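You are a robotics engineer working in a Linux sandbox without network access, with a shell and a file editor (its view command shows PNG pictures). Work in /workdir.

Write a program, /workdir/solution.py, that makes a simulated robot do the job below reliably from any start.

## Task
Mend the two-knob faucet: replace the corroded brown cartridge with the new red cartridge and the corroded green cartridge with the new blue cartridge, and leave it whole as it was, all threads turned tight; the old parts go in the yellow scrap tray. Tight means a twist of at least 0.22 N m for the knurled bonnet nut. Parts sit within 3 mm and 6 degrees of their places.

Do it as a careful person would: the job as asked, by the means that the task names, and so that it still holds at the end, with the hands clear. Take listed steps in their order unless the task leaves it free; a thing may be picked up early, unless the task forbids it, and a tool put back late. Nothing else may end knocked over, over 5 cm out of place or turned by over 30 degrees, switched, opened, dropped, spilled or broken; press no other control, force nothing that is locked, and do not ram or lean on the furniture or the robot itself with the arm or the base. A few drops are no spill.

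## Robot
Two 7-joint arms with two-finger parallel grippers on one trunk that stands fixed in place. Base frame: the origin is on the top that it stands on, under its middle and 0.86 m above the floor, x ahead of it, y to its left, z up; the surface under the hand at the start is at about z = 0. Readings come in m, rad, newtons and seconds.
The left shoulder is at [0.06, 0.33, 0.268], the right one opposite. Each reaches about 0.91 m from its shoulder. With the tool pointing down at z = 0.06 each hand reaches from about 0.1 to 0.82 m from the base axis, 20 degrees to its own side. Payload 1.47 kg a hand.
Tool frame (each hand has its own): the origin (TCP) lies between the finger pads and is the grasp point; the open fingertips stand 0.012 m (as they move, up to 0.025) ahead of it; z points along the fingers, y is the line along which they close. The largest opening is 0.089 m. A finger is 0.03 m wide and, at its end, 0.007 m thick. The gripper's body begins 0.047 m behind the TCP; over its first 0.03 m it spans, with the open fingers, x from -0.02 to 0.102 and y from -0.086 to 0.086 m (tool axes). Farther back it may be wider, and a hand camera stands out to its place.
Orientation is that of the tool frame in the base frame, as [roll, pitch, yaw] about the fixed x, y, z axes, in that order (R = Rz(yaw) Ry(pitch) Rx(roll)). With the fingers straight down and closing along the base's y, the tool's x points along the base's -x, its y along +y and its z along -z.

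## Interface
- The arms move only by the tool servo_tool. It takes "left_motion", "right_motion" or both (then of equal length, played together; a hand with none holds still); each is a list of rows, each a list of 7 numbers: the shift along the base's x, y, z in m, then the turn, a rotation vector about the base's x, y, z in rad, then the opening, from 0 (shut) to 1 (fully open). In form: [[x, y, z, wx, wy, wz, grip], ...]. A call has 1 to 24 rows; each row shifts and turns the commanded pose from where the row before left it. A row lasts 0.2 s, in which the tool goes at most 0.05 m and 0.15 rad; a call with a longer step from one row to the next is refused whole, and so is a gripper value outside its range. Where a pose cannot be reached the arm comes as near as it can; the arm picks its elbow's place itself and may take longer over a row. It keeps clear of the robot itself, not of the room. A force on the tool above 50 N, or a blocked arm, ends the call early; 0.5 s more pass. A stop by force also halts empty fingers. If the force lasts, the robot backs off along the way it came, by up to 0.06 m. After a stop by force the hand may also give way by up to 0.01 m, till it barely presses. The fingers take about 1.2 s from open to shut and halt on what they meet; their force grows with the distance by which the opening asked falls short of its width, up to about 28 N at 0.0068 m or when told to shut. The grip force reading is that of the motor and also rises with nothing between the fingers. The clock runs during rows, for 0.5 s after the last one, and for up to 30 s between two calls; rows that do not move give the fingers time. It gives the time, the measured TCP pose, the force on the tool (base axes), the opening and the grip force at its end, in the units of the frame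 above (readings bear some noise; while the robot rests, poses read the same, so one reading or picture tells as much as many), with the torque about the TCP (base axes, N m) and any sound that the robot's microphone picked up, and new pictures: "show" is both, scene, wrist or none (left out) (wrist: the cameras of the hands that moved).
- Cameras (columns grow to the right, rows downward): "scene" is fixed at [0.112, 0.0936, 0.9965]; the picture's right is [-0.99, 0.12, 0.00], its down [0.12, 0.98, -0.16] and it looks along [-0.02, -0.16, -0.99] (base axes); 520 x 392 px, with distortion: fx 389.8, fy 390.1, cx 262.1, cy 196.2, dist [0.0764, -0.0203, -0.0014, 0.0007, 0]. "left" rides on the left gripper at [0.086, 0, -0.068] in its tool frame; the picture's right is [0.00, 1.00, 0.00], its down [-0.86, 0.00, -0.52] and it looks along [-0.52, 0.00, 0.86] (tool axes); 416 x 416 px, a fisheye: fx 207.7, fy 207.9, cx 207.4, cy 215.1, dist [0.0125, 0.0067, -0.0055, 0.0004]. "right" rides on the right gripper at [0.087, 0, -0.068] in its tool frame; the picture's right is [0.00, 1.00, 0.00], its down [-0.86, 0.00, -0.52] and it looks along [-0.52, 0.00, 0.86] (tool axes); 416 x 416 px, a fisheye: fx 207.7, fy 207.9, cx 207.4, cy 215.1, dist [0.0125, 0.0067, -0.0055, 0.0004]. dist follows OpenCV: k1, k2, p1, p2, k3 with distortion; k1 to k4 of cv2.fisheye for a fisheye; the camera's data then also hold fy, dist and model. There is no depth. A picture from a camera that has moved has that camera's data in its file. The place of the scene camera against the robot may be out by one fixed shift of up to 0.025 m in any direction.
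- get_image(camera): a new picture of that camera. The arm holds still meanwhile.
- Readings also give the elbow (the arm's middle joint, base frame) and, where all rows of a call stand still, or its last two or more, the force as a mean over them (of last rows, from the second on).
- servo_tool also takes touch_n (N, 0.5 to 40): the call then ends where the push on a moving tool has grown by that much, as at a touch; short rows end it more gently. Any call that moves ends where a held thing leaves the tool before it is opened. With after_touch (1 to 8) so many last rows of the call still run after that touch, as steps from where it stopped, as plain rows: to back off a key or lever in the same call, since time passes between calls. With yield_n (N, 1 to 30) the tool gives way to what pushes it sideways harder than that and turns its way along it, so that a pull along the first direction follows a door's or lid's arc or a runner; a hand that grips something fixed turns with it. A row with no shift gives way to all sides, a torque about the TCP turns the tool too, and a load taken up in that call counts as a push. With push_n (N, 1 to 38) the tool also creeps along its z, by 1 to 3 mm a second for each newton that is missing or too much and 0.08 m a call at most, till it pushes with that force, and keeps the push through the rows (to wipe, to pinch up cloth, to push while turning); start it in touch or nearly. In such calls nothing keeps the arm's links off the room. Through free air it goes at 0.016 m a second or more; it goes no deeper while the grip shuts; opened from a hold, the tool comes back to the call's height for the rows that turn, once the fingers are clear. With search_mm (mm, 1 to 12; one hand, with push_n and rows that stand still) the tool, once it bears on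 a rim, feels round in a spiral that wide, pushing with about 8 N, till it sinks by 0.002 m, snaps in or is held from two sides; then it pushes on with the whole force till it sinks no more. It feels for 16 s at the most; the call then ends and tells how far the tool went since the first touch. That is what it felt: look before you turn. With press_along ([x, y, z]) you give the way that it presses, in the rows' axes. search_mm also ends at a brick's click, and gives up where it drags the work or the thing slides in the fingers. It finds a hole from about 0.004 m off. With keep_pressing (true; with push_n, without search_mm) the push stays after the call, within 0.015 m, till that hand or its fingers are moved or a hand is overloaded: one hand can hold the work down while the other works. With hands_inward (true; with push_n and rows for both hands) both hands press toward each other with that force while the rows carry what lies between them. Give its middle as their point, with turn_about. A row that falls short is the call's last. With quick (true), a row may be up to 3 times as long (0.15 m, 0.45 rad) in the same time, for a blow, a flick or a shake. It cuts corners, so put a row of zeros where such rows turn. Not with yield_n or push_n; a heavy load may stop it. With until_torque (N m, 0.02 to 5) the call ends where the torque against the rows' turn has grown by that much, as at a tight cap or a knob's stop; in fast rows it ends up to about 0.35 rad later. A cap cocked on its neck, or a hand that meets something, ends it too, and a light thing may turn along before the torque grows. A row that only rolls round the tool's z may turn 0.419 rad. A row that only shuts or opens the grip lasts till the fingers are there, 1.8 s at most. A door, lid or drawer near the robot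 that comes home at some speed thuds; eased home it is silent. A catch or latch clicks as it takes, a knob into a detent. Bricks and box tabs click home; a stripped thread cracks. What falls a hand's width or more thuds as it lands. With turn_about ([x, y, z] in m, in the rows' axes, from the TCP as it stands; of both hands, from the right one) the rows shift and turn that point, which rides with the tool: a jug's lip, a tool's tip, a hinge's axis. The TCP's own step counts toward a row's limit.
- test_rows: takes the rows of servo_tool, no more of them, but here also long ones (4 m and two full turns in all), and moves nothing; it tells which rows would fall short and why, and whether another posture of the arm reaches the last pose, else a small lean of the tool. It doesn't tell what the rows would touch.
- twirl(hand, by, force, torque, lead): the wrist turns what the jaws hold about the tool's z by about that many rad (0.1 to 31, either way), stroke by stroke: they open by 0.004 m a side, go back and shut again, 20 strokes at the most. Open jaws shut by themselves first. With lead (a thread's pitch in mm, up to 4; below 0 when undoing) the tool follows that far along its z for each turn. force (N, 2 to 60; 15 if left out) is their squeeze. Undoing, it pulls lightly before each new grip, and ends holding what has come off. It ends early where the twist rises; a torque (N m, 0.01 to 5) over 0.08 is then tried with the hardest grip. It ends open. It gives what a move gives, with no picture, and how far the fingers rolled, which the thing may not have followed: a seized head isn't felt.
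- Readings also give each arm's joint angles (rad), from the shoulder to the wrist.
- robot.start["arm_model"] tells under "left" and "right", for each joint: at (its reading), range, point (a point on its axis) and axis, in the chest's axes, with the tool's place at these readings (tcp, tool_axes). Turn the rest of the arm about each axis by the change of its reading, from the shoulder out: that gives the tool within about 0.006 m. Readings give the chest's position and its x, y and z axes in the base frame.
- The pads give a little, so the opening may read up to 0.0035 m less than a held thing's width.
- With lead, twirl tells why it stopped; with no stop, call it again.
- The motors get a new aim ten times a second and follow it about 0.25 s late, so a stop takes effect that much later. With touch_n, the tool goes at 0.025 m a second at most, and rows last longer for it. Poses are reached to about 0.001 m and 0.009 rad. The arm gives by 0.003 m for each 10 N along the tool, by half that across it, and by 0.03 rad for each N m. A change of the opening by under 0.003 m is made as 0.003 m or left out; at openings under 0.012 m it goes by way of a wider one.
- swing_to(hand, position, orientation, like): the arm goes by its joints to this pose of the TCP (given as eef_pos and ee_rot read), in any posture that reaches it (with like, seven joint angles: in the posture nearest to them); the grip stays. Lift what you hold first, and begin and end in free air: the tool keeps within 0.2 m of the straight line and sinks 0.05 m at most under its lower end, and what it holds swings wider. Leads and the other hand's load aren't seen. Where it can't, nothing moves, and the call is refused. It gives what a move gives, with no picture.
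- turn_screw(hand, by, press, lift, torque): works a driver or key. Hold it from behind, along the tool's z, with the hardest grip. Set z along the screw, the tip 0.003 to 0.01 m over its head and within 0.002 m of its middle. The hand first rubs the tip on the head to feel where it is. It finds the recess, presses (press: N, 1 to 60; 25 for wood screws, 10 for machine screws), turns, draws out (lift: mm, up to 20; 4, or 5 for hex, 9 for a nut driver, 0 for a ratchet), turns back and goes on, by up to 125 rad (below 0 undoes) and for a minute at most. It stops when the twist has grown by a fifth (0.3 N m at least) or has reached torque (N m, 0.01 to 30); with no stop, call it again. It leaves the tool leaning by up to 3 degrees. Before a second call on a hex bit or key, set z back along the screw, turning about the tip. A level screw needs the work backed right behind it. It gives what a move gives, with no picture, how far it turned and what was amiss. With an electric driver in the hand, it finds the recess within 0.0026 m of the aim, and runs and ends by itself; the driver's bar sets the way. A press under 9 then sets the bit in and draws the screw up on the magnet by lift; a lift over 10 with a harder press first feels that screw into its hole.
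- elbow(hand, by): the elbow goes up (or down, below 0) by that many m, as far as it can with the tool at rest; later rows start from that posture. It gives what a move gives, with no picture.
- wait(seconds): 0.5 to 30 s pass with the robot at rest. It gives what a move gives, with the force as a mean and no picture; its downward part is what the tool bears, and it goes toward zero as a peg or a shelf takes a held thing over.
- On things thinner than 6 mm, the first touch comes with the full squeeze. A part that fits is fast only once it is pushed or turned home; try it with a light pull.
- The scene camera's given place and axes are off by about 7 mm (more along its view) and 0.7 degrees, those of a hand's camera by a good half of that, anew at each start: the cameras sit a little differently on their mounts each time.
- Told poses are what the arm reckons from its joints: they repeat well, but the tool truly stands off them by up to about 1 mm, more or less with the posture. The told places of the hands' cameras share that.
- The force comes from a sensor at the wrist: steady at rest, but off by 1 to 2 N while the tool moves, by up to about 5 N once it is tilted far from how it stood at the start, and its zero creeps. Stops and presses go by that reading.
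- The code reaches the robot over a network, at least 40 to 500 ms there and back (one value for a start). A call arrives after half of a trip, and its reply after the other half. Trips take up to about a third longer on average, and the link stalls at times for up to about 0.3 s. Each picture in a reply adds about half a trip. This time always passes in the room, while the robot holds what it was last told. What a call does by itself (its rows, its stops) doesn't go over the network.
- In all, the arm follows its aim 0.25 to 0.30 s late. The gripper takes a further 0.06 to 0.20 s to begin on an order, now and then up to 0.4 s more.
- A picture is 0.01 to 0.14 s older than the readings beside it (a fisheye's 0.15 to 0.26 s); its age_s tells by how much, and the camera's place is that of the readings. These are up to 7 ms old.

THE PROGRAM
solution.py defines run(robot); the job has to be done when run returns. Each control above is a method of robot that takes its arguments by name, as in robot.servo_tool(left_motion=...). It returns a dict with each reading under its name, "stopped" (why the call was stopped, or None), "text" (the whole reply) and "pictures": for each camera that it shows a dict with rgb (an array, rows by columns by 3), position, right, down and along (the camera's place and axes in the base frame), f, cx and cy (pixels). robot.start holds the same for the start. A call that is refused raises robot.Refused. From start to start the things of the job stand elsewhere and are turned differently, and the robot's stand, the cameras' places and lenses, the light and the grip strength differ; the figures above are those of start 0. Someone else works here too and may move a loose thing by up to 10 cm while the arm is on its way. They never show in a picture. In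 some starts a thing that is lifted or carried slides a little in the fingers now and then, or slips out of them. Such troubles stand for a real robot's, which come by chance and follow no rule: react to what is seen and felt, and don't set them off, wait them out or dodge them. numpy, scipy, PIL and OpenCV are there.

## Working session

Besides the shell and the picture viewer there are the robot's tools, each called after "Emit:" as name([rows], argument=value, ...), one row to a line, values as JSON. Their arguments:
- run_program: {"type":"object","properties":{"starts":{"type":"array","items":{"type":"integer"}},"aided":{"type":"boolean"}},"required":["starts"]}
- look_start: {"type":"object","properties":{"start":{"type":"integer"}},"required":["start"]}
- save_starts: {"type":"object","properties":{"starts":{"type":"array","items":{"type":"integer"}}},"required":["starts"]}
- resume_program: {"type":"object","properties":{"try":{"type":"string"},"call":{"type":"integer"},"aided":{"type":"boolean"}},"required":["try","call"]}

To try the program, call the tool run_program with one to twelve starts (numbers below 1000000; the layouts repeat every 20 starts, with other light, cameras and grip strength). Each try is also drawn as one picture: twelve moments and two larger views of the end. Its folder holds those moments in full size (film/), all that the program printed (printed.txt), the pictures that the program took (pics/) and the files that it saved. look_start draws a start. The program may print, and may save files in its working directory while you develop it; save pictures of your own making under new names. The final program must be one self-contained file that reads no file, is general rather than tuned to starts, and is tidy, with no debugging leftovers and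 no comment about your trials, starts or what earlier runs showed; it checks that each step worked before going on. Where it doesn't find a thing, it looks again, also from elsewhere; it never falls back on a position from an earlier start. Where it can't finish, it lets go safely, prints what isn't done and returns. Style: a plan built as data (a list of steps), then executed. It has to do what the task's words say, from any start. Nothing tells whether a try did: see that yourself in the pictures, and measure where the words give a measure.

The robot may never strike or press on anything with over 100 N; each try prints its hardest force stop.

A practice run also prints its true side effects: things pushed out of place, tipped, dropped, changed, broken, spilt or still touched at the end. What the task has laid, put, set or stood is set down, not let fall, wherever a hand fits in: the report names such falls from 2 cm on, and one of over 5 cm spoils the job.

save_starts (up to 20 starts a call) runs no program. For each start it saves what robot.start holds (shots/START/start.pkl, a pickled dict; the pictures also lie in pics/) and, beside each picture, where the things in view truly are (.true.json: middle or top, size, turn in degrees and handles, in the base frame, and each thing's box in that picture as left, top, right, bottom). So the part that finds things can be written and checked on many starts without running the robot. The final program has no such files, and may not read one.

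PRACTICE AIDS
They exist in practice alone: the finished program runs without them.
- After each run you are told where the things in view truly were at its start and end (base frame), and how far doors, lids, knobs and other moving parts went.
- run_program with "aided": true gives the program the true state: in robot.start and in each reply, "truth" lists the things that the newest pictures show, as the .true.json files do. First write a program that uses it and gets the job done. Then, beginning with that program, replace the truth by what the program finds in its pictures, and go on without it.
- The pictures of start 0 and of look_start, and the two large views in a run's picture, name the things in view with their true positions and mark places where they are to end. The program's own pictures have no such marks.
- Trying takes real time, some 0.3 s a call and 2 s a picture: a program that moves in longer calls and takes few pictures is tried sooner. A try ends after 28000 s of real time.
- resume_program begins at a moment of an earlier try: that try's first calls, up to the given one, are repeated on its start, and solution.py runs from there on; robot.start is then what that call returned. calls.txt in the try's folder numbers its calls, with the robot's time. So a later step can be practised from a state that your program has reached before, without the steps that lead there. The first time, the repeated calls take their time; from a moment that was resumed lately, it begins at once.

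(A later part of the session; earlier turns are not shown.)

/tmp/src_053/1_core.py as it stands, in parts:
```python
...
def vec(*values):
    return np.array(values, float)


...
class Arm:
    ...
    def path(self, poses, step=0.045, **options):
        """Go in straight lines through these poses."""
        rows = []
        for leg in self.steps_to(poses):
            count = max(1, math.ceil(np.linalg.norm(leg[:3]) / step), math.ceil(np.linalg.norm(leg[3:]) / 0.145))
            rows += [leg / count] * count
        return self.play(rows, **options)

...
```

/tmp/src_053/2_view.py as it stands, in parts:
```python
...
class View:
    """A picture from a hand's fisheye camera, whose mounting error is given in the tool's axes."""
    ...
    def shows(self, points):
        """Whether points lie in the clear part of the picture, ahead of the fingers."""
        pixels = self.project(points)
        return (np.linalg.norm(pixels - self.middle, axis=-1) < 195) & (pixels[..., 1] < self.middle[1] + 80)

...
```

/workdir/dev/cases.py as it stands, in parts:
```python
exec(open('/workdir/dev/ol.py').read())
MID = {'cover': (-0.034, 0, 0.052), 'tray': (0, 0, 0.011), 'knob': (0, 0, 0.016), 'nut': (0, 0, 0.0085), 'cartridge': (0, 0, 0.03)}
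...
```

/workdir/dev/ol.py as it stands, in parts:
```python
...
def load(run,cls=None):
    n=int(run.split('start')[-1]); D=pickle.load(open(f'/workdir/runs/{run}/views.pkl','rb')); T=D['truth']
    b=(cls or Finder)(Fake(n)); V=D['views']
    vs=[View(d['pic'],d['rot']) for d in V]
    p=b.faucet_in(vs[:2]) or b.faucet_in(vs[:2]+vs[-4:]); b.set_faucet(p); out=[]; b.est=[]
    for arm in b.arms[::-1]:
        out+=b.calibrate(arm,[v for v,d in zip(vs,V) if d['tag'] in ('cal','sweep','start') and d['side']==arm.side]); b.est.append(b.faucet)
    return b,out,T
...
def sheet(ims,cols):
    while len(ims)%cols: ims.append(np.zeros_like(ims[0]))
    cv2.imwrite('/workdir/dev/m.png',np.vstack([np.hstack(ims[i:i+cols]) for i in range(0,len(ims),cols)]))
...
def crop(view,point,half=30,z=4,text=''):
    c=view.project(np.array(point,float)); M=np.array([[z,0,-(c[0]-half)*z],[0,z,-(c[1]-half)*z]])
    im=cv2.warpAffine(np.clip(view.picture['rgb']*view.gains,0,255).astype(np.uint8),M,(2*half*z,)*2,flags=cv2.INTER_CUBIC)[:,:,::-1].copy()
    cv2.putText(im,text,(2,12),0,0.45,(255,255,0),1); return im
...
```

Emit:
run_program(starts=[120,121,122,123,124,125,126,127,128,129])

```text
start 120: the program ran to its end; ended at 1608 s after 1291 calls; force stops 0; side effects: none; picture: runs/054_start120/film.png
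truly, at the start (base frame, m): new red cartridge middle [0.096, -0.238, 0.01], turned -89.0 degrees; new blue cartridge middle [0.134, -0.143, 0.03], turned 150.0 degrees; chrome spout cover middle [0.251, 0.02, 0.096], turned -90.0 degrees; red faucet knob middle [0.285, 0.071, 0.106], turned -90.0 degrees; blue faucet knob middle [0.285, -0.031, 0.106], turned -90.0 degrees; scrap top [0.295, 0.228, 0.016], turned -90.0 degrees; brush washer key middle [0.41, -0.12, 0.038], slid to -0.0 (shut 0.0, open 0.003); brush washer middle [0.463, -0.14, 0.073], turned -90.0 degrees; toothbrush dock plug middle [0.676, -0.24, 0.192], turned -90.0 degrees; water flosser plug middle [0.676, -0.3, 0.192], turned -90.0 degrees; rechargeable battery middle [0.486, 0.004, 0.058], turned 0.0 degrees; shaker cradle middle [0.455, 0.048, 0.049], turned to -0.0 degrees (shut 0.0, open 8.0); shaker start key middle [0.41, 0.065, 0.035], slid to -0.0 (shut 0.0, open 0.003); faucet body middle [0.285, 0.02, 0.045], turned -90.0 degrees; toothbrush dock middle [0.54, -0.3, 0.021], turned -90.0 degrees; toothbrush dock cord middle [0.647, -0.259, 0.06]
truly, at the end (base frame, m): chrome spout cover middle [0.252, 0.021, 0.096], turned -90.0 degrees; red faucet knob middle [0.285, 0.072, 0.106], turned -89.0 degrees; blue faucet knob middle [0.285, -0.03, 0.106], turned -91.0 degrees; corroded brown cartridge middle [0.307, 0.201, 0.046], turned -87.0 degrees; corroded green cartridge middle [0.308, 0.253, 0.046], turned -32.0 degrees; scrap top [0.296, 0.228, 0.016], turned -90.0 degrees; flosser wand middle [0.421, -0.49, 0.126], turned -90.0 degrees; beaker middle [0.21, -0.47, 0.043], turned 0.0 degrees; nail lamp timer key middle [0.448, 0.438, 0.086], slid to -0.0 (shut 0.0,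 open 0.003); wax pot middle [0.5, 0.624, 0.089], turned -90.0 degrees; gel nail swatch middle [0.222, 0.42, 0.004], turned 0.0 degrees; flosser switch middle [0.442, -0.435, 0.038], turned to -0.0 degrees (shut 0.0, open 50.0); wax warmer middle [0.497, 0.64, 0.057], turned -90.0 degrees; gel nail swatch middle [0.222, 0.36, 0.004], turned 0.0 degrees; nail lamp middle [0.433, 0.41, 0.042], turned -90.0 degrees; water flosser middle [0.501, -0.46, 0.088], turned -90.0 degrees
truly, parts that move: brush washer key slides from 0 (shut) to 3 (open) mm: -0 at the start, -0 to -0 on the way, -0 at the end; shaker cradle turns from 0 (shut) to 8 (open) degrees: -0 at the start, -0 to -0 on the way, -0 at the end; shaker start key slides from 0 (shut) to 3 (open) mm: -0 at the start, -0 to -0 on the way, -0 at the end; charger switch turns from 0 (shut) to 50 (open) degrees: -0 at the start, -0 to -0 on the way, -0 at the end; flosser switch turns from 0 (shut) to 50 (open) degrees: -0 at the start, -0 to -0 on the way, -0 at the end; nail lamp timer key slides from 0 (shut) to 3 (open) mm: -0 at the start, -0 to -0 on the way, -0 at the end; wax warmer lid turns from 0 (shut) to 105 (open) degrees: -0 at the start, -0 to -0 on the way, -0 at the end; wax warmer dial turns from 0 (shut) to 200 (open) degrees: 0 at the start, 0 to 0 on the way, 0 at the end
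The faucet is mended.

start 121: the program ran to its end; ended at 1686 s after 1238 calls; force stops 0; side effects: none; picture: runs/054_start121/film.png
truly, at the start (base frame, m): new red cartridge middle [0.185, -0.2, 0.03], turned -44.0 degrees; new blue cartridge middle [0.147, -0.135, 0.01], turned 90.0 degrees; chrome spout cover middle [0.301, 0.07, 0.096], turned -90.0 degrees; red faucet knob middle [0.335, 0.121, 0.106], turned -90.0 degrees; blue faucet knob middle [0.335, 0.019, 0.106], turned -90.0 degrees; scrap top [0.345, 0.278, 0.016], turned -90.0 degrees; brush washer key middle [0.46, -0.07, 0.038], slid to -0.0 (shut 0.0, open 0.003); brush washer middle [0.513, -0.09, 0.073], turned -90.0 degrees; yellow scrap tray middle [0.345, 0.278, 0.023], turned -90.0 degrees; faucet body middle [0.335, 0.07, 0.045], turned -90.0 degrees; charger switch middle [0.515, 0.29, 0.027], turned to -0.0 degrees (shut 0.0, open 50.0); shaker start key middle [0.46, 0.115, 0.035], slid to -0.0 (shut 0.0, open 0.003); rechargeable battery middle [0.536, 0.054, 0.058], turned 0.0 degrees; nail lamp timer key middle [0.498, 0.488, 0.086], slid to -0.0 (shut 0.0, open 0.003); shaker cradle middle [0.505, 0.098, 0.049], turned to -0.0 degrees (shut 0.0, open 8.0); battery charger plug middle [0.726, 0.27, 0.192], turned -90.0 degrees
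truly, at the end (base frame, m): chrome spout cover middle [0.305, 0.07, 0.096], turned -90.0 degrees; red faucet knob middle [0.338, 0.121, 0.106], turned -90.0 degrees; blue faucet knob middle [0.338, 0.019, 0.106], turned -91.0 degrees; corroded brown cartridge middle [0.361, 0.253, 0.046], turned -88.0 degrees; corroded green cartridge middle [0.36, 0.304, 0.046], turned -55.0 degrees; scrap top [0.347, 0.279, 0.016], turned -90.0 degrees; beaker middle [0.26, -0.42, 0.043], turned 0.0 degrees; gel nail swatch middle [0.272, 0.47, 0.004], turned 0.0 degrees; nail lamp timer key middle [0.498, 0.488, 0.086], slid to -0.0 (shut 0.0, open 0.003); flosser wand middle [0.471, -0.44, 0.126], turned -90.0 degrees; gel nail swatch middle [0.272, 0.41, 0.004], turned 0.0 degrees; nail lamp middle [0.483, 0.46, 0.042], turned -90.0 degrees; wax pot middle [0.55, 0.674, 0.089], turned -90.0 degrees; flosser switch middle [0.492, -0.385, 0.038], turned to -0.0 degrees (shut 0.0, open 50.0); wax warmer middle [0.547, 0.69, 0.057], turned -90.0 degrees; yellow scrap tray middle [0.347, 0.279, 0.023], turned -90.0 degrees
truly, parts that move: brush washer key slides from 0 (shut) to 3 (open) mm: -0 at the start, -0 to -0 on the way, -0 at the end; charger switch turns from 0 (shut) to 50 (open) degrees: -0 at the start, -0 to -0 on the way, -0 at the end; shaker start key slides from 0 (shut) to 3 (open) mm: -0 at the start, -0 to -0 on the way, -0 at the end; nail lamp timer key slides from 0 (shut) to 3 (open) mm: -0 at the start, -0 to -0 on the way, -0 at the end; shaker cradle turns from 0 (shut) to 8 (open) degrees: -0 at the start, -0 to -0 on the way, -0 at the end; flosser switch turns from 0 (shut) to 50 (open) degrees: -0 at the start, -0 to -0 on the way, -0 at the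 end; wax warmer dial turns from 0 (shut) to 200 (open) degrees: 0 at the start, 0 to 0 on the way, 0 at the end; wax warmer lid turns from 0 (shut) to 105 (open) degrees: -0 at the start, -0 to -0 on the way, -0 at the end
The faucet is mended.

start 122: the program ran to its end; ended at 1528 s after 1223 calls; force stops 0; side effects: none; picture: runs/054_start122/film.png
truly, at the start (base frame, m): new red cartridge middle [0.223, -0.198, 0.042], turned 151.0 degrees; new blue cartridge middle [0.13, -0.163, 0.03], turned 102.0 degrees; chrome spout cover middle [0.251, 0.07, 0.096], turned -90.0 degrees; red faucet knob middle [0.285, 0.121, 0.106], turned -90.0 degrees; blue faucet knob middle [0.285, 0.019, 0.106], turned -90.0 degrees; scrap top [0.259, 0.217, 0.016], turned -7.0 degrees; brush washer key middle [0.41, -0.07, 0.038], slid to -0.0 (shut 0.0, open 0.003); brush washer middle [0.463, -0.09, 0.073], turned -90.0 degrees; rechargeable battery middle [0.486, 0.054, 0.058], turned 0.0 degrees; faucet body middle [0.285, 0.07, 0.045], turned -90.0 degrees; toothbrush dock plug middle [0.676, -0.19, 0.192], turned -90.0 degrees; shaker cradle middle [0.455, 0.098, 0.049], turned to -0.0 degrees (shut 0.0, open 8.0); shaker start key middle [0.41, 0.115, 0.035], slid to -0.0 (shut 0.0, open 0.003); polish shaker middle [0.448, 0.09, 0.03], turned -90.0 degrees; water flosser plug middle [0.676, -0.25, 0.192], turned -90.0 degrees; faucet repair board middle [0.245, 0.07, 0.02], turned -90.0 degrees
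truly, at the end (base frame, m): chrome spout cover middle [0.254, 0.068, 0.096], turned -90.0 degrees; red faucet knob middle [0.288, 0.121, 0.106], turned -89.0 degrees; blue faucet knob middle [0.287, 0.019, 0.106], turned -91.0 degrees; corroded brown cartridge middle [0.288, 0.201, 0.046], turned -90.0 degrees; corroded green cartridge middle [0.232, 0.208, 0.046], turned -32.0 degrees; scrap top [0.261, 0.216, 0.016], turned -7.0 degrees; nail lamp timer key middle [0.448, 0.488, 0.086], slid to -0.0 (shut 0.0, open 0.003); flosser wand middle [0.421, -0.44, 0.126], turned -90.0 degrees; beaker middle [0.21, -0.42, 0.043], turned 0.0 degrees; gel nail swatch middle [0.222, 0.47, 0.004], turned 0.0 degrees; gel nail swatch middle [0.222, 0.41, 0.004], turned 0.0 degrees; wax pot middle [0.5, 0.674, 0.089], turned -90.0 degrees; nail lamp middle [0.433, 0.46, 0.042], turned -90.0 degrees; flosser switch middle [0.442, -0.385, 0.038], turned to -0.0 degrees (shut 0.0, open 50.0); wax warmer middle [0.497, 0.69, 0.057], turned -90.0 degrees; water flosser middle [0.501, -0.41, 0.088], turned -90.0 degrees
truly, parts that move: brush washer key slides from 0 (shut) to 3 (open) mm: -0 at the start, -0 to -0 on the way, -0 at the end; shaker cradle turns from 0 (shut) to 8 (open) degrees: -0 at the start, -0 to -0 on the way, -0 at the end; shaker start key slides from 0 (shut) to 3 (open) mm: -0 at the start, -0 to -0 on the way, -0 at the end; charger switch turns from 0 (shut) to 50 (open) degrees: -0 at the start, -0 to -0 on the way, -0 at the end; flosser switch turns from 0 (shut) to 50 (open) degrees: -0 at the start, -0 to -0 on the way, -0 at the end; nail lamp timer key slides from 0 (shut) to 3 (open) mm: -0 at the start, -0 to -0 on the way, -0 at the end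; wax warmer lid turns from 0 (shut) to 105 (open) degrees: -0 at the start, -0 to -0 on the way, -0 at the end; wax warmer dial turns from 0 (shut) to 200 (open) degrees: 0 at the start, 0 to 0 on the way, 0 at the end
The faucet is mended.

start 123: the program ran to its end; ended at 1361 s after 1101 calls; force stops 0; side effects: none; picture: runs/054_start123/film.png
truly, at the start (base frame, m): new red cartridge middle [0.378, -0.005, 0.042], turned 17.0 degrees; new blue cartridge middle [0.183, 0.038, 0.03], turned 153.0 degrees; chrome spout cover middle [0.301, 0.12, 0.096], turned -90.0 degrees; red faucet knob middle [0.335, 0.171, 0.106], turned -90.0 degrees; blue faucet knob middle [0.335, 0.069, 0.106], turned -90.0 degrees; scrap top [0.345, 0.328, 0.016], turned -90.0 degrees; yellow scrap tray middle [0.345, 0.328, 0.023], turned -90.0 degrees; charger switch middle [0.515, 0.34, 0.027], turned to -0.0 degrees (shut 0.0, open 50.0); nail lamp timer key middle [0.498, 0.538, 0.086], slid to -0.0 (shut 0.0, open 0.003); brush washer key middle [0.46, -0.02, 0.038], slid to -0.0 (shut 0.0, open 0.003); rechargeable battery middle [0.536, 0.104, 0.058], turned 0.0 degrees; battery charger middle [0.543, 0.3, 0.024], turned -90.0 degrees; nail lamp middle [0.483, 0.51, 0.042], turned -90.0 degrees; shaker start key middle [0.46, 0.165, 0.035], slid to -0.0 (shut 0.0, open 0.003); brush washer middle [0.513, -0.04, 0.073], turned -90.0 degrees; battery charger plug middle [0.726, 0.32, 0.192], turned -90.0 degrees
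truly, at the end (base frame, m): chrome spout cover middle [0.303, 0.12, 0.096], turned -91.0 degrees; red faucet knob middle [0.337, 0.171, 0.106], turned -91.0 degrees; blue faucet knob middle [0.336, 0.069, 0.106], turned -91.0 degrees; corroded brown cartridge middle [0.357, 0.357, 0.046], turned -116.0 degrees; corroded green cartridge middle [0.361, 0.298, 0.046], turned -61.0 degrees; scrap top [0.346, 0.328, 0.016], turned -90.0 degrees; gel nail swatch middle [0.272, 0.52, 0.004], turned 0.0 degrees; gel nail swatch middle [0.272, 0.46, 0.004], turned 0.0 degrees; nail lamp timer key middle [0.498, 0.538, 0.086], slid to -0.0 (shut 0.0, open 0.003); beaker middle [0.26, -0.37, 0.043], turned 0.0 degrees; flosser wand middle [0.471, -0.39, 0.126], turned -90.0 degrees; nail lamp middle [0.483, 0.51, 0.042], turned -90.0 degrees; yellow scrap tray middle [0.346, 0.328, 0.023], turned -90.0 degrees; wax pot middle [0.55, 0.724, 0.089], turned -90.0 degrees; flosser switch middle [0.492, -0.335, 0.038], turned to -0.0 degrees (shut 0.0, open 50.0); wax warmer middle [0.547, 0.74, 0.057], turned -90.0 degrees
truly, parts that move: charger switch turns from 0 (shut) to 50 (open) degrees: -0 at the start, -0 to -0 on the way, -0 at the end; nail lamp timer key slides from 0 (shut) to 3 (open) mm: -0 at the start, -0 to -0 on the way, -0 at the end; brush washer key slides from 0 (shut) to 3 (open) mm: -0 at the start, -0 to -0 on the way, -0 at the end; shaker start key slides from 0 (shut) to 3 (open) mm: -0 at the start, -0 to -0 on the way, -0 at the end; shaker cradle turns from 0 (shut) to 8 (open) degrees: -0 at the start, -0 to -0 on the way, -0 at the end; flosser switch turns from 0 (shut) to 50 (open) degrees: -0 at the start, -0 to -0 on the way, -0 at the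 end; wax warmer dial turns from 0 (shut) to 200 (open) degrees: 0 at the start, 0 to 0 on the way, 0 at the end; wax warmer lid turns from 0 (shut) to 105 (open) degrees: -0 at the start, -0 to -0 on the way, -0 at the end
The faucet is mended.

start 124: the program ran to its end; ended at 1610 s after 1183 calls; force stops 0; side effects: none; picture: runs/054_start124/film.png
truly, at the start (base frame, m): new red cartridge middle [0.423, -0.151, 0.026], turned -87.0 degrees; new blue cartridge middle [0.149, -0.223, 0.01], turned -89.0 degrees; chrome spout cover middle [0.301, -0.03, 0.096], turned -90.0 degrees; red faucet knob middle [0.335, 0.021, 0.106], turned -90.0 degrees; blue faucet knob middle [0.335, -0.081, 0.106], turned -90.0 degrees; scrap top [0.345, 0.178, 0.016], turned -90.0 degrees; brush washer key middle [0.46, -0.17, 0.038], slid to -0.0 (shut 0.0, open 0.003); yellow scrap tray middle [0.345, 0.178, 0.023], turned -90.0 degrees; brush washer middle [0.513, -0.19, 0.073], turned -90.0 degrees; faucet body middle [0.335, -0.03, 0.045], turned -90.0 degrees; shaker start key middle [0.46, 0.015, 0.035], slid to -0.0 (shut 0.0, open 0.003); charger switch middle [0.515, 0.19, 0.027], turned to -0.0 degrees (shut 0.0, open 50.0); shaker cradle middle [0.505, -0.002, 0.049], turned to -0.0 degrees (shut 0.0, open 8.0); rechargeable battery middle [0.536, -0.046, 0.058], turned 0.0 degrees; toothbrush dock plug middle [0.726, -0.29, 0.192], turned -90.0 degrees; battery charger middle [0.543, 0.15, 0.024], turned -90.0 degrees
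truly, at the end (base frame, m): new red cartridge middle [0.337, 0.02, 0.082], turned -108.0 degrees; new blue cartridge middle [0.336, -0.082, 0.082], turned 44.0 degrees; chrome spout cover middle [0.302, -0.03, 0.096], turned -91.0 degrees; knurled bonnet nut middle [0.337, 0.021, 0.075], turned -84.0 degrees; knurled bonnet nut middle [0.336, -0.081, 0.075], turned -4.0 degrees; red faucet knob middle [0.337, 0.021, 0.106], turned -91.0 degrees; blue faucet knob middle [0.336, -0.081, 0.106], turned -90.0 degrees; corroded brown cartridge middle [0.359, 0.151, 0.046], turned -90.0 degrees; corroded green cartridge middle [0.358, 0.205, 0.046], turned -90.0 degrees; scrap top [0.346, 0.178, 0.016], turned -90.0 degrees; beaker middle [0.26, -0.52, 0.043], turned 0.0 degrees; flosser wand middle [0.471, -0.54, 0.126], turned -90.0 degrees; gel nail swatch middle [0.272, 0.43, 0.004], turned 0.0 degrees; gel nail swatch middle [0.272, 0.37, 0.004], turned 0.0 degrees; flosser switch middle [0.492, -0.485, 0.038], turned to -0.0 degrees (shut 0.0, open 50.0); wax pot middle [0.55, 0.574, 0.089], turned -90.0 degrees
truly, parts that move: brush washer key slides from 0 (shut) to 3 (open) mm: -0 at the start, -0 to -0 on the way, -0 at the end; shaker start key slides from 0 (shut) to 3 (open) mm: -0 at the start, -0 to -0 on the way, -0 at the end; charger switch turns from 0 (shut) to 50 (open) degrees: -0 at the start, -0 to -0 on the way, -0 at the end; shaker cradle turns from 0 (shut) to 8 (open) degrees: -0 at the start, -0 to -0 on the way, -0 at the end; flosser switch turns from 0 (shut) to 50 (open) degrees: -0 at the start, -0 to -0 on the way, -0 at the end; nail lamp timer key slides from 0 (shut) to 3 (open) mm: -0 at the start, -0 to -0 on the way, -0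 at the end; wax warmer lid turns from 0 (shut) to 105 (open) degrees: -0 at the start, -0 to -0 on the way, -0 at the end; wax warmer dial turns from 0 (shut) to 200 (open) degrees: 0 at the start, 0 to 0 on the way, 0 at the end
The faucet is mended.

start 125: the program ran to its end; ended at 2049 s after 1576 calls; force stops 0; side effects: none; picture: runs/054_start125/film.png
truly, at the start (base frame, m): new red cartridge middle [0.243, -0.296, 0.01], turned 8.0 degrees; new blue cartridge middle [0.22, -0.14, 0.042], turned -144.0 degrees; chrome spout cover middle [0.251, 0.02, 0.096], turned -90.0 degrees; red faucet knob middle [0.285, 0.071, 0.106], turned -90.0 degrees; blue faucet knob middle [0.285, -0.031, 0.106], turned -90.0 degrees; scrap top [0.161, 0.01, 0.016], turned 6.0 degrees; brush washer key middle [0.41, -0.12, 0.038], slid to -0.0 (shut 0.0, open 0.003); brush washer middle [0.463, -0.14, 0.073], turned -90.0 degrees; toothbrush dock plug middle [0.676, -0.24, 0.192], turned -90.0 degrees; water flosser plug middle [0.676, -0.3, 0.192], turned -90.0 degrees; shaker cradle middle [0.455, 0.048, 0.049], turned to -0.0 degrees (shut 0.0, open 8.0); shaker start key middle [0.41, 0.065, 0.035], slid to -0.0 (shut 0.0, open 0.003); rechargeable battery middle [0.486, 0.004, 0.058], turned 0.0 degrees; toothbrush dock middle [0.54, -0.3, 0.021], turned -90.0 degrees; faucet body middle [0.285, 0.02, 0.045], turned -90.0 degrees; flosser wand middle [0.421, -0.49, 0.126], turned -90.0 degrees
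truly, at the end (base frame, m): chrome spout cover middle [0.253, 0.02, 0.096], turned -91.0 degrees; red faucet knob middle [0.287, 0.07, 0.106], turned -91.0 degrees; blue faucet knob middle [0.286, -0.032, 0.106], turned -88.0 degrees; corroded brown cartridge middle [0.145, -0.004, 0.026], turned -85.0 degrees; corroded green cartridge middle [0.135, 0.019, 0.046], turned -1.0 degrees; scrap top [0.162, 0.01, 0.016], turned 5.0 degrees; flosser wand middle [0.421, -0.49, 0.126], turned -90.0 degrees; beaker middle [0.21, -0.47, 0.043], turned 0.0 degrees; gel nail swatch middle [0.222, 0.48, 0.004], turned 0.0 degrees; nail lamp timer key middle [0.448, 0.438, 0.086], slid to -0.0 (shut 0.0, open 0.003); wax pot middle [0.5, 0.624, 0.089], turned -90.0 degrees; gel nail swatch middle [0.222, 0.42, 0.004], turned 0.0 degrees; flosser switch middle [0.442, -0.435, 0.038], turned to -0.0 degrees (shut 0.0, open 50.0); wax warmer middle [0.497, 0.64, 0.057], turned -90.0 degrees; gel nail swatch middle [0.222, 0.36, 0.004], turned 0.0 degrees; nail lamp middle [0.433, 0.41, 0.042], turned -90.0 degrees
truly, parts that move: brush washer key slides from 0 (shut) to 3 (open) mm: -0 at the start, -0 to -0 on the way, -0 at the end; shaker cradle turns from 0 (shut) to 8 (open) degrees: -0 at the start, -0 to -0 on the way, -0 at the end; shaker start key slides from 0 (shut) to 3 (open) mm: -0 at the start, -0 to -0 on the way, -0 at the end; flosser switch turns from 0 (shut) to 50 (open) degrees: -0 at the start, -0 to -0 on the way, -0 at the end; nail lamp timer key slides from 0 (shut) to 3 (open) mm: -0 at the start, -0 to -0 on the way, -0 at the end; charger switch turns from 0 (shut) to 50 (open) degrees: -0 at the start, -0 to -0 on the way, -0 at the end; wax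 warmer lid turns from 0 (shut) to 105 (open) degrees: -0 at the start, -0 to -0 on the way, -0 at the end; wax warmer dial turns from 0 (shut) to 200 (open) degrees: 0 at the start, 0 to 0 on the way, 0 at the end
screw_on blue nut: the blue nut slipped out of the fingers
screw_on blue nut: the jaws did not close on the blue nut
screw_on blue nut: the blue nut does not get tight
The faucet is mended.

start 126: the program ran to its end; ended at 1377 s after 1077 calls; force stops 0; side effects: none; picture: runs/054_start126/film.png
truly, at the start (base frame, m): new red cartridge middle [0.266, -0.179, 0.042], turned 45.0 degrees; new blue cartridge middle [0.342, -0.227, 0.042], turned -171.0 degrees; chrome spout cover middle [0.301, -0.03, 0.096], turned -90.0 degrees; red faucet knob middle [0.335, 0.021, 0.106], turned -90.0 degrees; blue faucet knob middle [0.335, -0.081, 0.106], turned -90.0 degrees; scrap top [0.345, 0.178, 0.016], turned -90.0 degrees; brush washer key middle [0.46, -0.17, 0.038], slid to -0.0 (shut 0.0, open 0.003); brush washer middle [0.513, -0.19, 0.073], turned -90.0 degrees; faucet body middle [0.335, -0.03, 0.045], turned -90.0 degrees; shaker start key middle [0.46, 0.015, 0.035], slid to -0.0 (shut 0.0, open 0.003); shaker cradle middle [0.505, -0.002, 0.049], turned to -0.0 degrees (shut 0.0, open 8.0); yellow scrap tray middle [0.345, 0.178, 0.023], turned -90.0 degrees; rechargeable battery middle [0.536, -0.046, 0.058], turned 0.0 degrees; toothbrush dock plug middle [0.726, -0.29, 0.192], turned -90.0 degrees; charger switch middle [0.515, 0.19, 0.027], turned to -0.0 degrees (shut 0.0, open 50.0); polish shaker middle [0.498, -0.01, 0.03], turned -90.0 degrees
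truly, at the end (base frame, m): new blue cartridge middle [0.337, -0.081, 0.082], turned -171.0 degrees; chrome spout cover middle [0.302, -0.031, 0.096], turned -90.0 degrees; red faucet knob middle [0.336, 0.02, 0.106], turned -89.0 degrees; blue faucet knob middle [0.337, -0.082, 0.106], turned -90.0 degrees; corroded brown cartridge middle [0.356, 0.151, 0.046], turned -61.0 degrees; corroded green cartridge middle [0.358, 0.205, 0.046], turned -89.0 degrees; scrap top [0.346, 0.178, 0.016], turned -90.0 degrees; beaker middle [0.26, -0.52, 0.043], turned 0.0 degrees; flosser wand middle [0.471, -0.54, 0.126], turned -90.0 degrees; gel nail swatch middle [0.272, 0.43, 0.004], turned 0.0 degrees; gel nail swatch middle [0.272, 0.37, 0.004], turned 0.0 degrees; flosser switch middle [0.492, -0.485, 0.038], turned to -0.0 degrees (shut 0.0, open 50.0); wax pot middle [0.55, 0.574, 0.089], turned -90.0 degrees; nail lamp timer key middle [0.498, 0.388, 0.086], slid to -0.0 (shut 0.0, open 0.003); wax warmer middle [0.547, 0.59, 0.057], turned -90.0 degrees; gel nail swatch middle [0.272, 0.31, 0.004], turned 0.0 degrees
truly, parts that move: brush washer key slides from 0 (shut) to 3 (open) mm: -0 at the start, -0 to -0 on the way, -0 at the end; shaker start key slides from 0 (shut) to 3 (open) mm: -0 at the start, -0 to -0 on the way, -0 at the end; shaker cradle turns from 0 (shut) to 8 (open) degrees: -0 at the start, -0 to -0 on the way, -0 at the end; charger switch turns from 0 (shut) to 50 (open) degrees: -0 at the start, -0 to -0 on the way, -0 at the end; flosser switch turns from 0 (shut) to 50 (open) degrees: -0 at the start, -0 to -0 on the way, -0 at the end; nail lamp timer key slides from 0 (shut) to 3 (open) mm: -0 at the start, -0 to -0 on the way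, -0 at the end; wax warmer lid turns from 0 (shut) to 105 (open) degrees: -0 at the start, -0 to -0 on the way, -0 at the end; wax warmer dial turns from 0 (shut) to 200 (open) degrees: 0 at the start, 0 to 0 on the way, 0 at the end
The faucet is mended.

start 127: the program ran to its end; ended at 1661 s after 1214 calls; force stops 0; side effects: none; picture: runs/054_start127/film.png
truly, at the start (base frame, m): new red cartridge middle [0.1, -0.076, 0.01], turned 86.0 degrees; new blue cartridge middle [0.372, -0.193, 0.026], turned 107.0 degrees; chrome spout cover middle [0.251, -0.08, 0.096], turned -90.0 degrees; red faucet knob middle [0.285, -0.029, 0.106], turned -90.0 degrees; blue faucet knob middle [0.285, -0.131, 0.106], turned -90.0 degrees; scrap top [0.295, 0.128, 0.016], turned -90.0 degrees; charger switch middle [0.465, 0.14, 0.027], turned to -0.0 degrees (shut 0.0, open 50.0); shaker start key middle [0.41, -0.035, 0.035], slid to -0.0 (shut 0.0, open 0.003); shaker cradle middle [0.455, -0.052, 0.049], turned to -0.0 degrees (shut 0.0, open 8.0); yellow scrap tray middle [0.295, 0.128, 0.023], turned -90.0 degrees; battery charger plug middle [0.676, 0.12, 0.192], turned -90.0 degrees; brush washer plug middle [0.676, 0.06, 0.192], turned -90.0 degrees; battery charger middle [0.493, 0.1, 0.024], turned -90.0 degrees; faucet body middle [0.285, -0.08, 0.045], turned -90.0 degrees; rechargeable battery middle [0.486, -0.096, 0.058], turned 0.0 degrees; nail lamp timer key middle [0.448, 0.338, 0.086], slid to -0.0 (shut 0.0, open 0.003)
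truly, at the end (base frame, m): new red cartridge middle [0.287, -0.029, 0.082], turned -168.0 degrees; new blue cartridge middle [0.286, -0.131, 0.082], turned 60.0 degrees; chrome spout cover middle [0.253, -0.078, 0.096], turned -91.0 degrees; knurled bonnet nut middle [0.287, -0.03, 0.075], turned 124.0 degrees; knurled bonnet nut middle [0.286, -0.132, 0.075], turned 40.0 degrees; red faucet knob middle [0.287, -0.03, 0.106], turned -89.0 degrees; blue faucet knob middle [0.286, -0.132, 0.106], turned -91.0 degrees; corroded brown cartridge middle [0.285, 0.101, 0.046], turned -90.0 degrees; corroded green cartridge middle [0.286, 0.153, 0.046], turned -60.0 degrees; scrap top [0.296, 0.128, 0.016], turned -90.0 degrees; filling jug middle [0.257, 0.579, 0.063], turned 100.0 degrees; beaker middle [0.21, -0.57, 0.043], turned 0.0 degrees; flosser wand middle [0.421, -0.59, 0.126], turned -90.0 degrees; wax warmer lid middle [0.5, 0.54, 0.12], turned to -0.0 degrees (shut 0.0, open 105.0); wax warmer dial middle [0.408, 0.54, 0.034], turned to 0.0 degrees (shut 0.0, open 200.0); flosser switch middle [0.442, -0.535, 0.038], turned to -0.0 degrees (shut 0.0, open 50.0)
truly, parts that move: charger switch turns from 0 (shut) to 50 (open) degrees: -0 at the start, -0 to -0 on the way, -0 at the end; shaker start key slides from 0 (shut) to 3 (open) mm: -0 at the start, -0 to -0 on the way, -0 at the end; shaker cradle turns from 0 (shut) to 8 (open) degrees: -0 at the start, -0 to -0 on the way, -0 at the end; nail lamp timer key slides from 0 (shut) to 3 (open) mm: -0 at the start, -0 to -0 on the way, -0 at the end; brush washer key slides from 0 (shut) to 3 (open) mm: -0 at the start, -0 to -0 on the way, -0 at the end; flosser switch turns from 0 (shut) to 50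 (open) degrees: -0 at the start, -0 to -0 on the way, -0 at the end; wax warmer lid turns from 0 (shut) to 105 (open) degrees: -0 at the start, -0 to -0 on the way, -0 at the end; wax warmer dial turns from 0 (shut) to 200 (open) degrees: 0 at the start, 0 to 0 on the way, 0 at the end
The faucet is mended.

start 128: the program ran to its end; ended at 1496 s after 1132 calls; force stops 0; side effects: none; picture: runs/054_start128/film.png
truly, at the start (base frame, m): new red cartridge middle [0.27, -0.218, 0.042], turned 121.0 degrees; new blue cartridge middle [0.307, -0.145, 0.042], turned 18.0 degrees; chrome spout cover middle [0.301, -0.03, 0.096], turned -90.0 degrees; red faucet knob middle [0.335, 0.021, 0.106], turned -90.0 degrees; blue faucet knob middle [0.335, -0.081, 0.106], turned -90.0 degrees; scrap top [0.345, 0.178, 0.016], turned -90.0 degrees; brush washer key middle [0.46, -0.17, 0.038], slid to -0.0 (shut 0.0, open 0.003); yellow scrap tray middle [0.345, 0.178, 0.023], turned -90.0 degrees; brush washer middle [0.513, -0.19, 0.073], turned -90.0 degrees; faucet body middle [0.335, -0.03, 0.045], turned -90.0 degrees; shaker start key middle [0.46, 0.015, 0.035], slid to -0.0 (shut 0.0, open 0.003); charger switch middle [0.515, 0.19, 0.027], turned to -0.0 degrees (shut 0.0, open 50.0); shaker cradle middle [0.505, -0.002, 0.049], turned to -0.0 degrees (shut 0.0, open 8.0); toothbrush dock plug middle [0.726, -0.29, 0.192], turned -90.0 degrees; rechargeable battery middle [0.536, -0.046, 0.058], turned 0.0 degrees; battery charger middle [0.543, 0.15, 0.024], turned -90.0 degrees
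truly, at the end (base frame, m): new blue cartridge middle [0.337, -0.081, 0.082], turned 18.0 degrees; chrome spout cover middle [0.303, -0.03, 0.096], turned -90.0 degrees; red faucet knob middle [0.336, 0.021, 0.106], turned -91.0 degrees; blue faucet knob middle [0.337, -0.081, 0.106], turned -89.0 degrees; corroded brown cartridge middle [0.358, 0.151, 0.046], turned -88.0 degrees; corroded green cartridge middle [0.335, 0.207, 0.046], turned -62.0 degrees; scrap top [0.347, 0.178, 0.016], turned -90.0 degrees; beaker middle [0.26, -0.52, 0.043], turned 0.0 degrees; flosser wand middle [0.471, -0.54, 0.126], turned -90.0 degrees; gel nail swatch middle [0.272, 0.43, 0.004], turned 0.0 degrees; gel nail swatch middle [0.272, 0.37, 0.004], turned 0.0 degrees; flosser switch middle [0.492, -0.485, 0.038], turned to -0.0 degrees (shut 0.0, open 50.0); wax pot middle [0.55, 0.574, 0.089], turned -90.0 degrees; nail lamp timer key middle [0.498, 0.388, 0.086], slid to -0.0 (shut 0.0, open 0.003); wax warmer middle [0.547, 0.59, 0.057], turned -90.0 degrees; gel nail swatch middle [0.272, 0.31, 0.004], turned 0.0 degrees
truly, parts that move: brush washer key slides from 0 (shut) to 3 (open) mm: -0 at the start, -0 to -0 on the way, -0 at the end; shaker start key slides from 0 (shut) to 3 (open) mm: -0 at the start, -0 to -0 on the way, -0 at the end; charger switch turns from 0 (shut) to 50 (open) degrees: -0 at the start, -0 to -0 on the way, -0 at the end; shaker cradle turns from 0 (shut) to 8 (open) degrees: -0 at the start, -0 to -0 on the way, -0 at the end; flosser switch turns from 0 (shut) to 50 (open) degrees: -0 at the start, -0 to -0 on the way, -0 at the end; nail lamp timer key slides from 0 (shut) to 3 (open) mm: -0 at the start, -0 to -0 on the way, -0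 at the end; wax warmer lid turns from 0 (shut) to 105 (open) degrees: -0 at the start, -0 to -0 on the way, -0 at the end; wax warmer dial turns from 0 (shut) to 200 (open) degrees: 0 at the start, 0 to 0 on the way, 0 at the end
The faucet is mended.

start 129: the program ran to its end; ended at 1723 s after 1216 calls; force stops 0; side effects: none; picture: runs/054_start129/film.png
truly, at the start (base frame, m): new red cartridge middle [0.21, 0.012, 0.042], turned 24.0 degrees; new blue cartridge middle [0.155, -0.059, 0.01], turned -94.0 degrees; chrome spout cover middle [0.301, 0.02, 0.096], turned -90.0 degrees; red faucet knob middle [0.335, 0.071, 0.106], turned -90.0 degrees; blue faucet knob middle [0.335, -0.031, 0.106], turned -90.0 degrees; scrap top [0.345, 0.228, 0.016], turned -90.0 degrees; brush washer key middle [0.46, -0.12, 0.038], slid to -0.0 (shut 0.0, open 0.003); faucet body middle [0.335, 0.02, 0.045], turned -90.0 degrees; brush washer middle [0.513, -0.14, 0.073], turned -90.0 degrees; yellow scrap tray middle [0.345, 0.228, 0.023], turned -90.0 degrees; rechargeable battery middle [0.536, 0.004, 0.058], turned 0.0 degrees; faucet repair board middle [0.295, 0.02, 0.02], turned -90.0 degrees; shaker cradle middle [0.505, 0.048, 0.049], turned to -0.0 degrees (shut 0.0, open 8.0); shaker start key middle [0.46, 0.065, 0.035], slid to -0.0 (shut 0.0, open 0.003); polish shaker middle [0.498, 0.04, 0.03], turned -90.0 degrees; gel nail swatch middle [0.272, 0.36, 0.004], turned 0.0 degrees
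truly, at the end (base frame, m): chrome spout cover middle [0.303, 0.023, 0.096], turned -91.0 degrees; red faucet knob middle [0.337, 0.073, 0.106], turned -86.0 degrees; blue faucet knob middle [0.335, -0.029, 0.106], turned -91.0 degrees; corroded brown cartridge middle [0.359, 0.203, 0.046], turned -90.0 degrees; corroded green cartridge middle [0.357, 0.257, 0.046], turned -60.0 degrees; scrap top [0.346, 0.229, 0.016], turned -90.0 degrees; beaker middle [0.26, -0.47, 0.043], turned 0.0 degrees; gel nail swatch middle [0.272, 0.48, 0.004], turned 0.0 degrees; flosser wand middle [0.471, -0.49, 0.126], turned -90.0 degrees; gel nail swatch middle [0.272, 0.42, 0.004], turned 0.0 degrees; nail lamp timer key middle [0.498, 0.438, 0.086], slid to -0.0 (shut 0.0, open 0.003); gel nail swatch middle [0.272, 0.36, 0.004], turned 0.0 degrees; wax pot middle [0.55, 0.624, 0.089], turned -90.0 degrees; flosser switch middle [0.492, -0.435, 0.038], turned to -0.0 degrees (shut 0.0, open 50.0); wax warmer middle [0.547, 0.64, 0.057], turned -90.0 degrees; nail lamp middle [0.483, 0.41, 0.042], turned -90.0 degrees
truly, parts that move: brush washer key slides from 0 (shut) to 3 (open) mm: -0 at the start, -0 to -0 on the way, -0 at the end; shaker cradle turns from 0 (shut) to 8 (open) degrees: -0 at the start, -0 to -0 on the way, -0 at the end; shaker start key slides from 0 (shut) to 3 (open) mm: -0 at the start, -0 to -0 on the way, -0 at the end; nail lamp timer key slides from 0 (shut) to 3 (open) mm: -0 at the start, -0 to -0 on the way, -0 at the end; flosser switch turns from 0 (shut) to 50 (open) degrees: -0 at the start, -0 to -0 on the way, -0 at the end; charger switch turns from 0 (shut) to 50 (open) degrees: -0 at the start, -0 to -0 on the way, -0 at the end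; wax warmer dial turns from 0 (shut) to 200 (open) degrees: 0 at the start, 0 to 0 on the way, 0 at the end; wax warmer lid turns from 0 (shut) to 105 (open) degrees: -0 at the start, -0 to -0 on the way, -0 at the end
fit_knob red knob: the red knob is not held from above
The faucet is mended.
```

View /workdir/runs/054_start125/film.png

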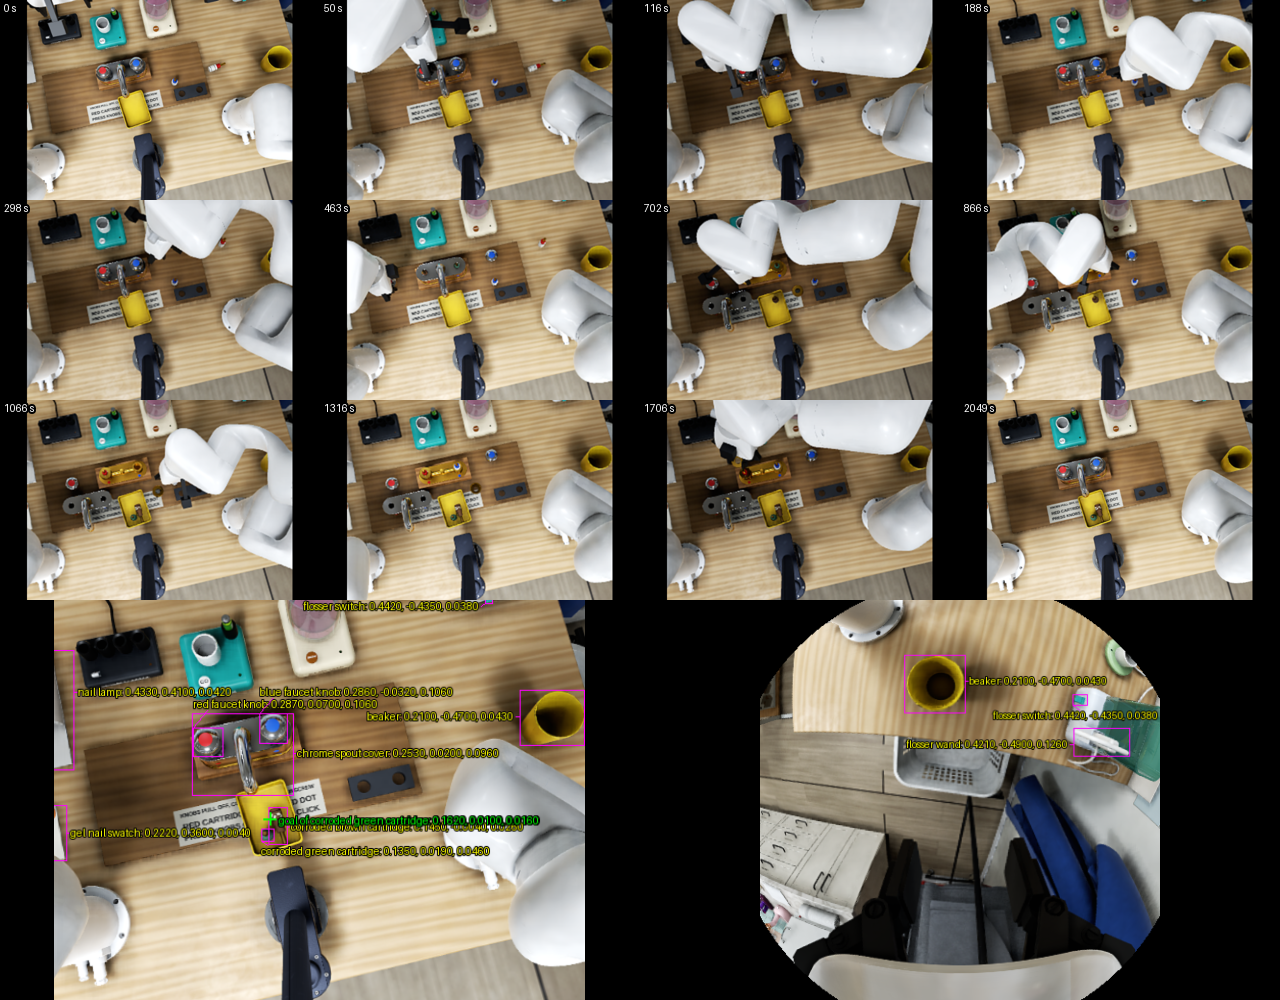

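```bash
cd /workdir && cat > /tmp/h.py <<'EOF'
exec(open('/workdir/dev/ol.py').read())
from PIL import Image
def pview(run,f):
    d=json.load(open(f'/workdir/runs/{run}/pics/{f}.json')); d['rgb']=np.array(Image.open(f'/workdir/runs/{run}/pics/{f}.png').convert('RGB'))
    return View(d,np.eye(3))
run='054_start125'
fs=sorted([os.path.basename(f)[:-5] for f in glob.glob(f'/workdir/runs/{run}/pics/*.json') if 'scene' not in f],key=lambda f:int(f.split('_')[0]))
P=vec(0.162,0.01,0.03); ims=[]
sel=[f for f in fs if int(f.split('_')[0])>800 and pview(run,f).shows(P)]
print(sel)
for f in sel[:24]:
    v=pview(run,f); h=int(0.085*208/np.linalg.norm(v.origin-P)); im=crop(v,P,h,2,''); im=cv2.resize(im,(200,200)); cv2.putText(im,f,(2,12),0,0.45,(255,255,0),1); ims.append(im)
sheet(ims,6)
EOF
python3 /tmp/h.py
```

```text
['839_left', '844_left', '895_right', '900_right', '907_right', '912_right', '918_right', '975_right', '980_right', '991_left', '1007_left', '1012_left', '1017_left', '1024_left', '1035_left', '1040_left', '1045_left', '1056_right', '1061_right', '1066_right', '1072_right', '1077_right', '1102_right', '1107_right', '1112_right', '1234_left', '1239_left', '1275_left', '1322_right', '1363_right', '1370_right', '1437_left', '1444_left', '1449_left', '1454_left', '1511_left', '1517_left', '1523_left', '1543_left', '1548_left', '1587_left', '1592_left', '1636_left', '1641_left']
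```

View /workdir/dev/m.png

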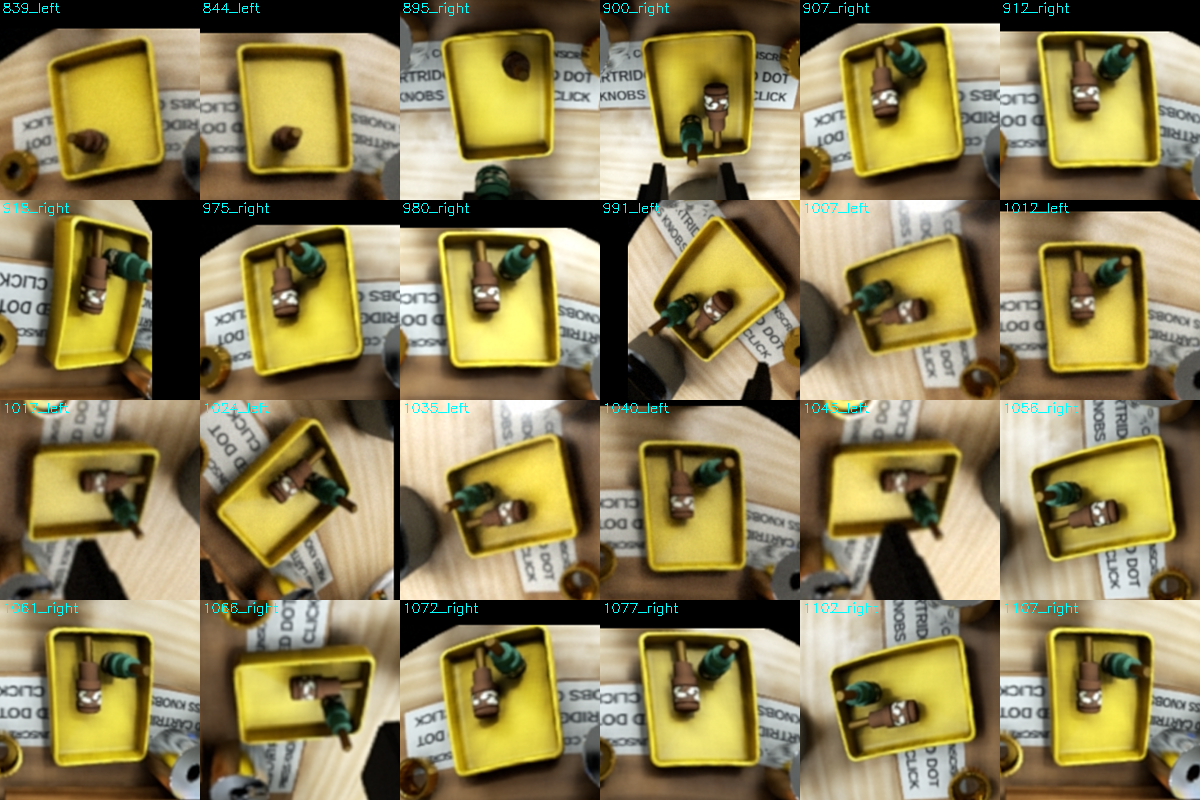

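```bash
cd /workdir && python3 - <<'EOF'
import re
L=open('/workdir/runs/054_start125/calls.txt').read().split('\n')
im=[l for l in L if 'get_image' in l]
import glob,os
fs=sorted([os.path.basename(f)[:-5] for f in glob.glob('/workdir/runs/054_start125/pics/*.json') if not os.path.basename(f).startswith('000')],key=lambda f:int(f.split('_')[0]))
k=fs.index('895_right'); n=int(im[k].split()[0]); print(len(im),len(fs),n)
print('\n'.join(x[:200] for x in L[n-2:n+6]))
EOF
cp solution.py /tmp/final_054.py
cat > solution.py <<'EOF'
import numpy as np
def run(robot):
    r = robot.start
    def show(r):
        t = [(x['name'], x['centre'], x.get('tilt')) for x in r.get('truth') or [] if 'corroded' in x['name'] or 'tray' in x['name']]
        print(np.round(r['right_eef_pos'], 4), r['right_wrist_force'], r.get('stopped') and 'STOP', t)
    show(r)
    z = r['right_eef_pos'][2]
    r = robot.servo_tool(right_motion=[[0, 0, (0.076 - z) / 4, 0, 0, 0, 0]] * 4, show='both'); show(r)
    for k in range(9):
        r = robot.servo_tool(right_motion=[[0, 0, -0.0015, 0, 0, 0, 0]], show='both'); show(r)
EOF
```

```text
116 116 838
837 1041.3 s wait
838 1041.4 s get_image
839 1045.7 s servo_tool
840 1047.0 s servo_tool
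841 1048.2 s servo_tool
842 1049.3 s wait
843 1049.4 s get_image
844 1049.7 s test_rows
```

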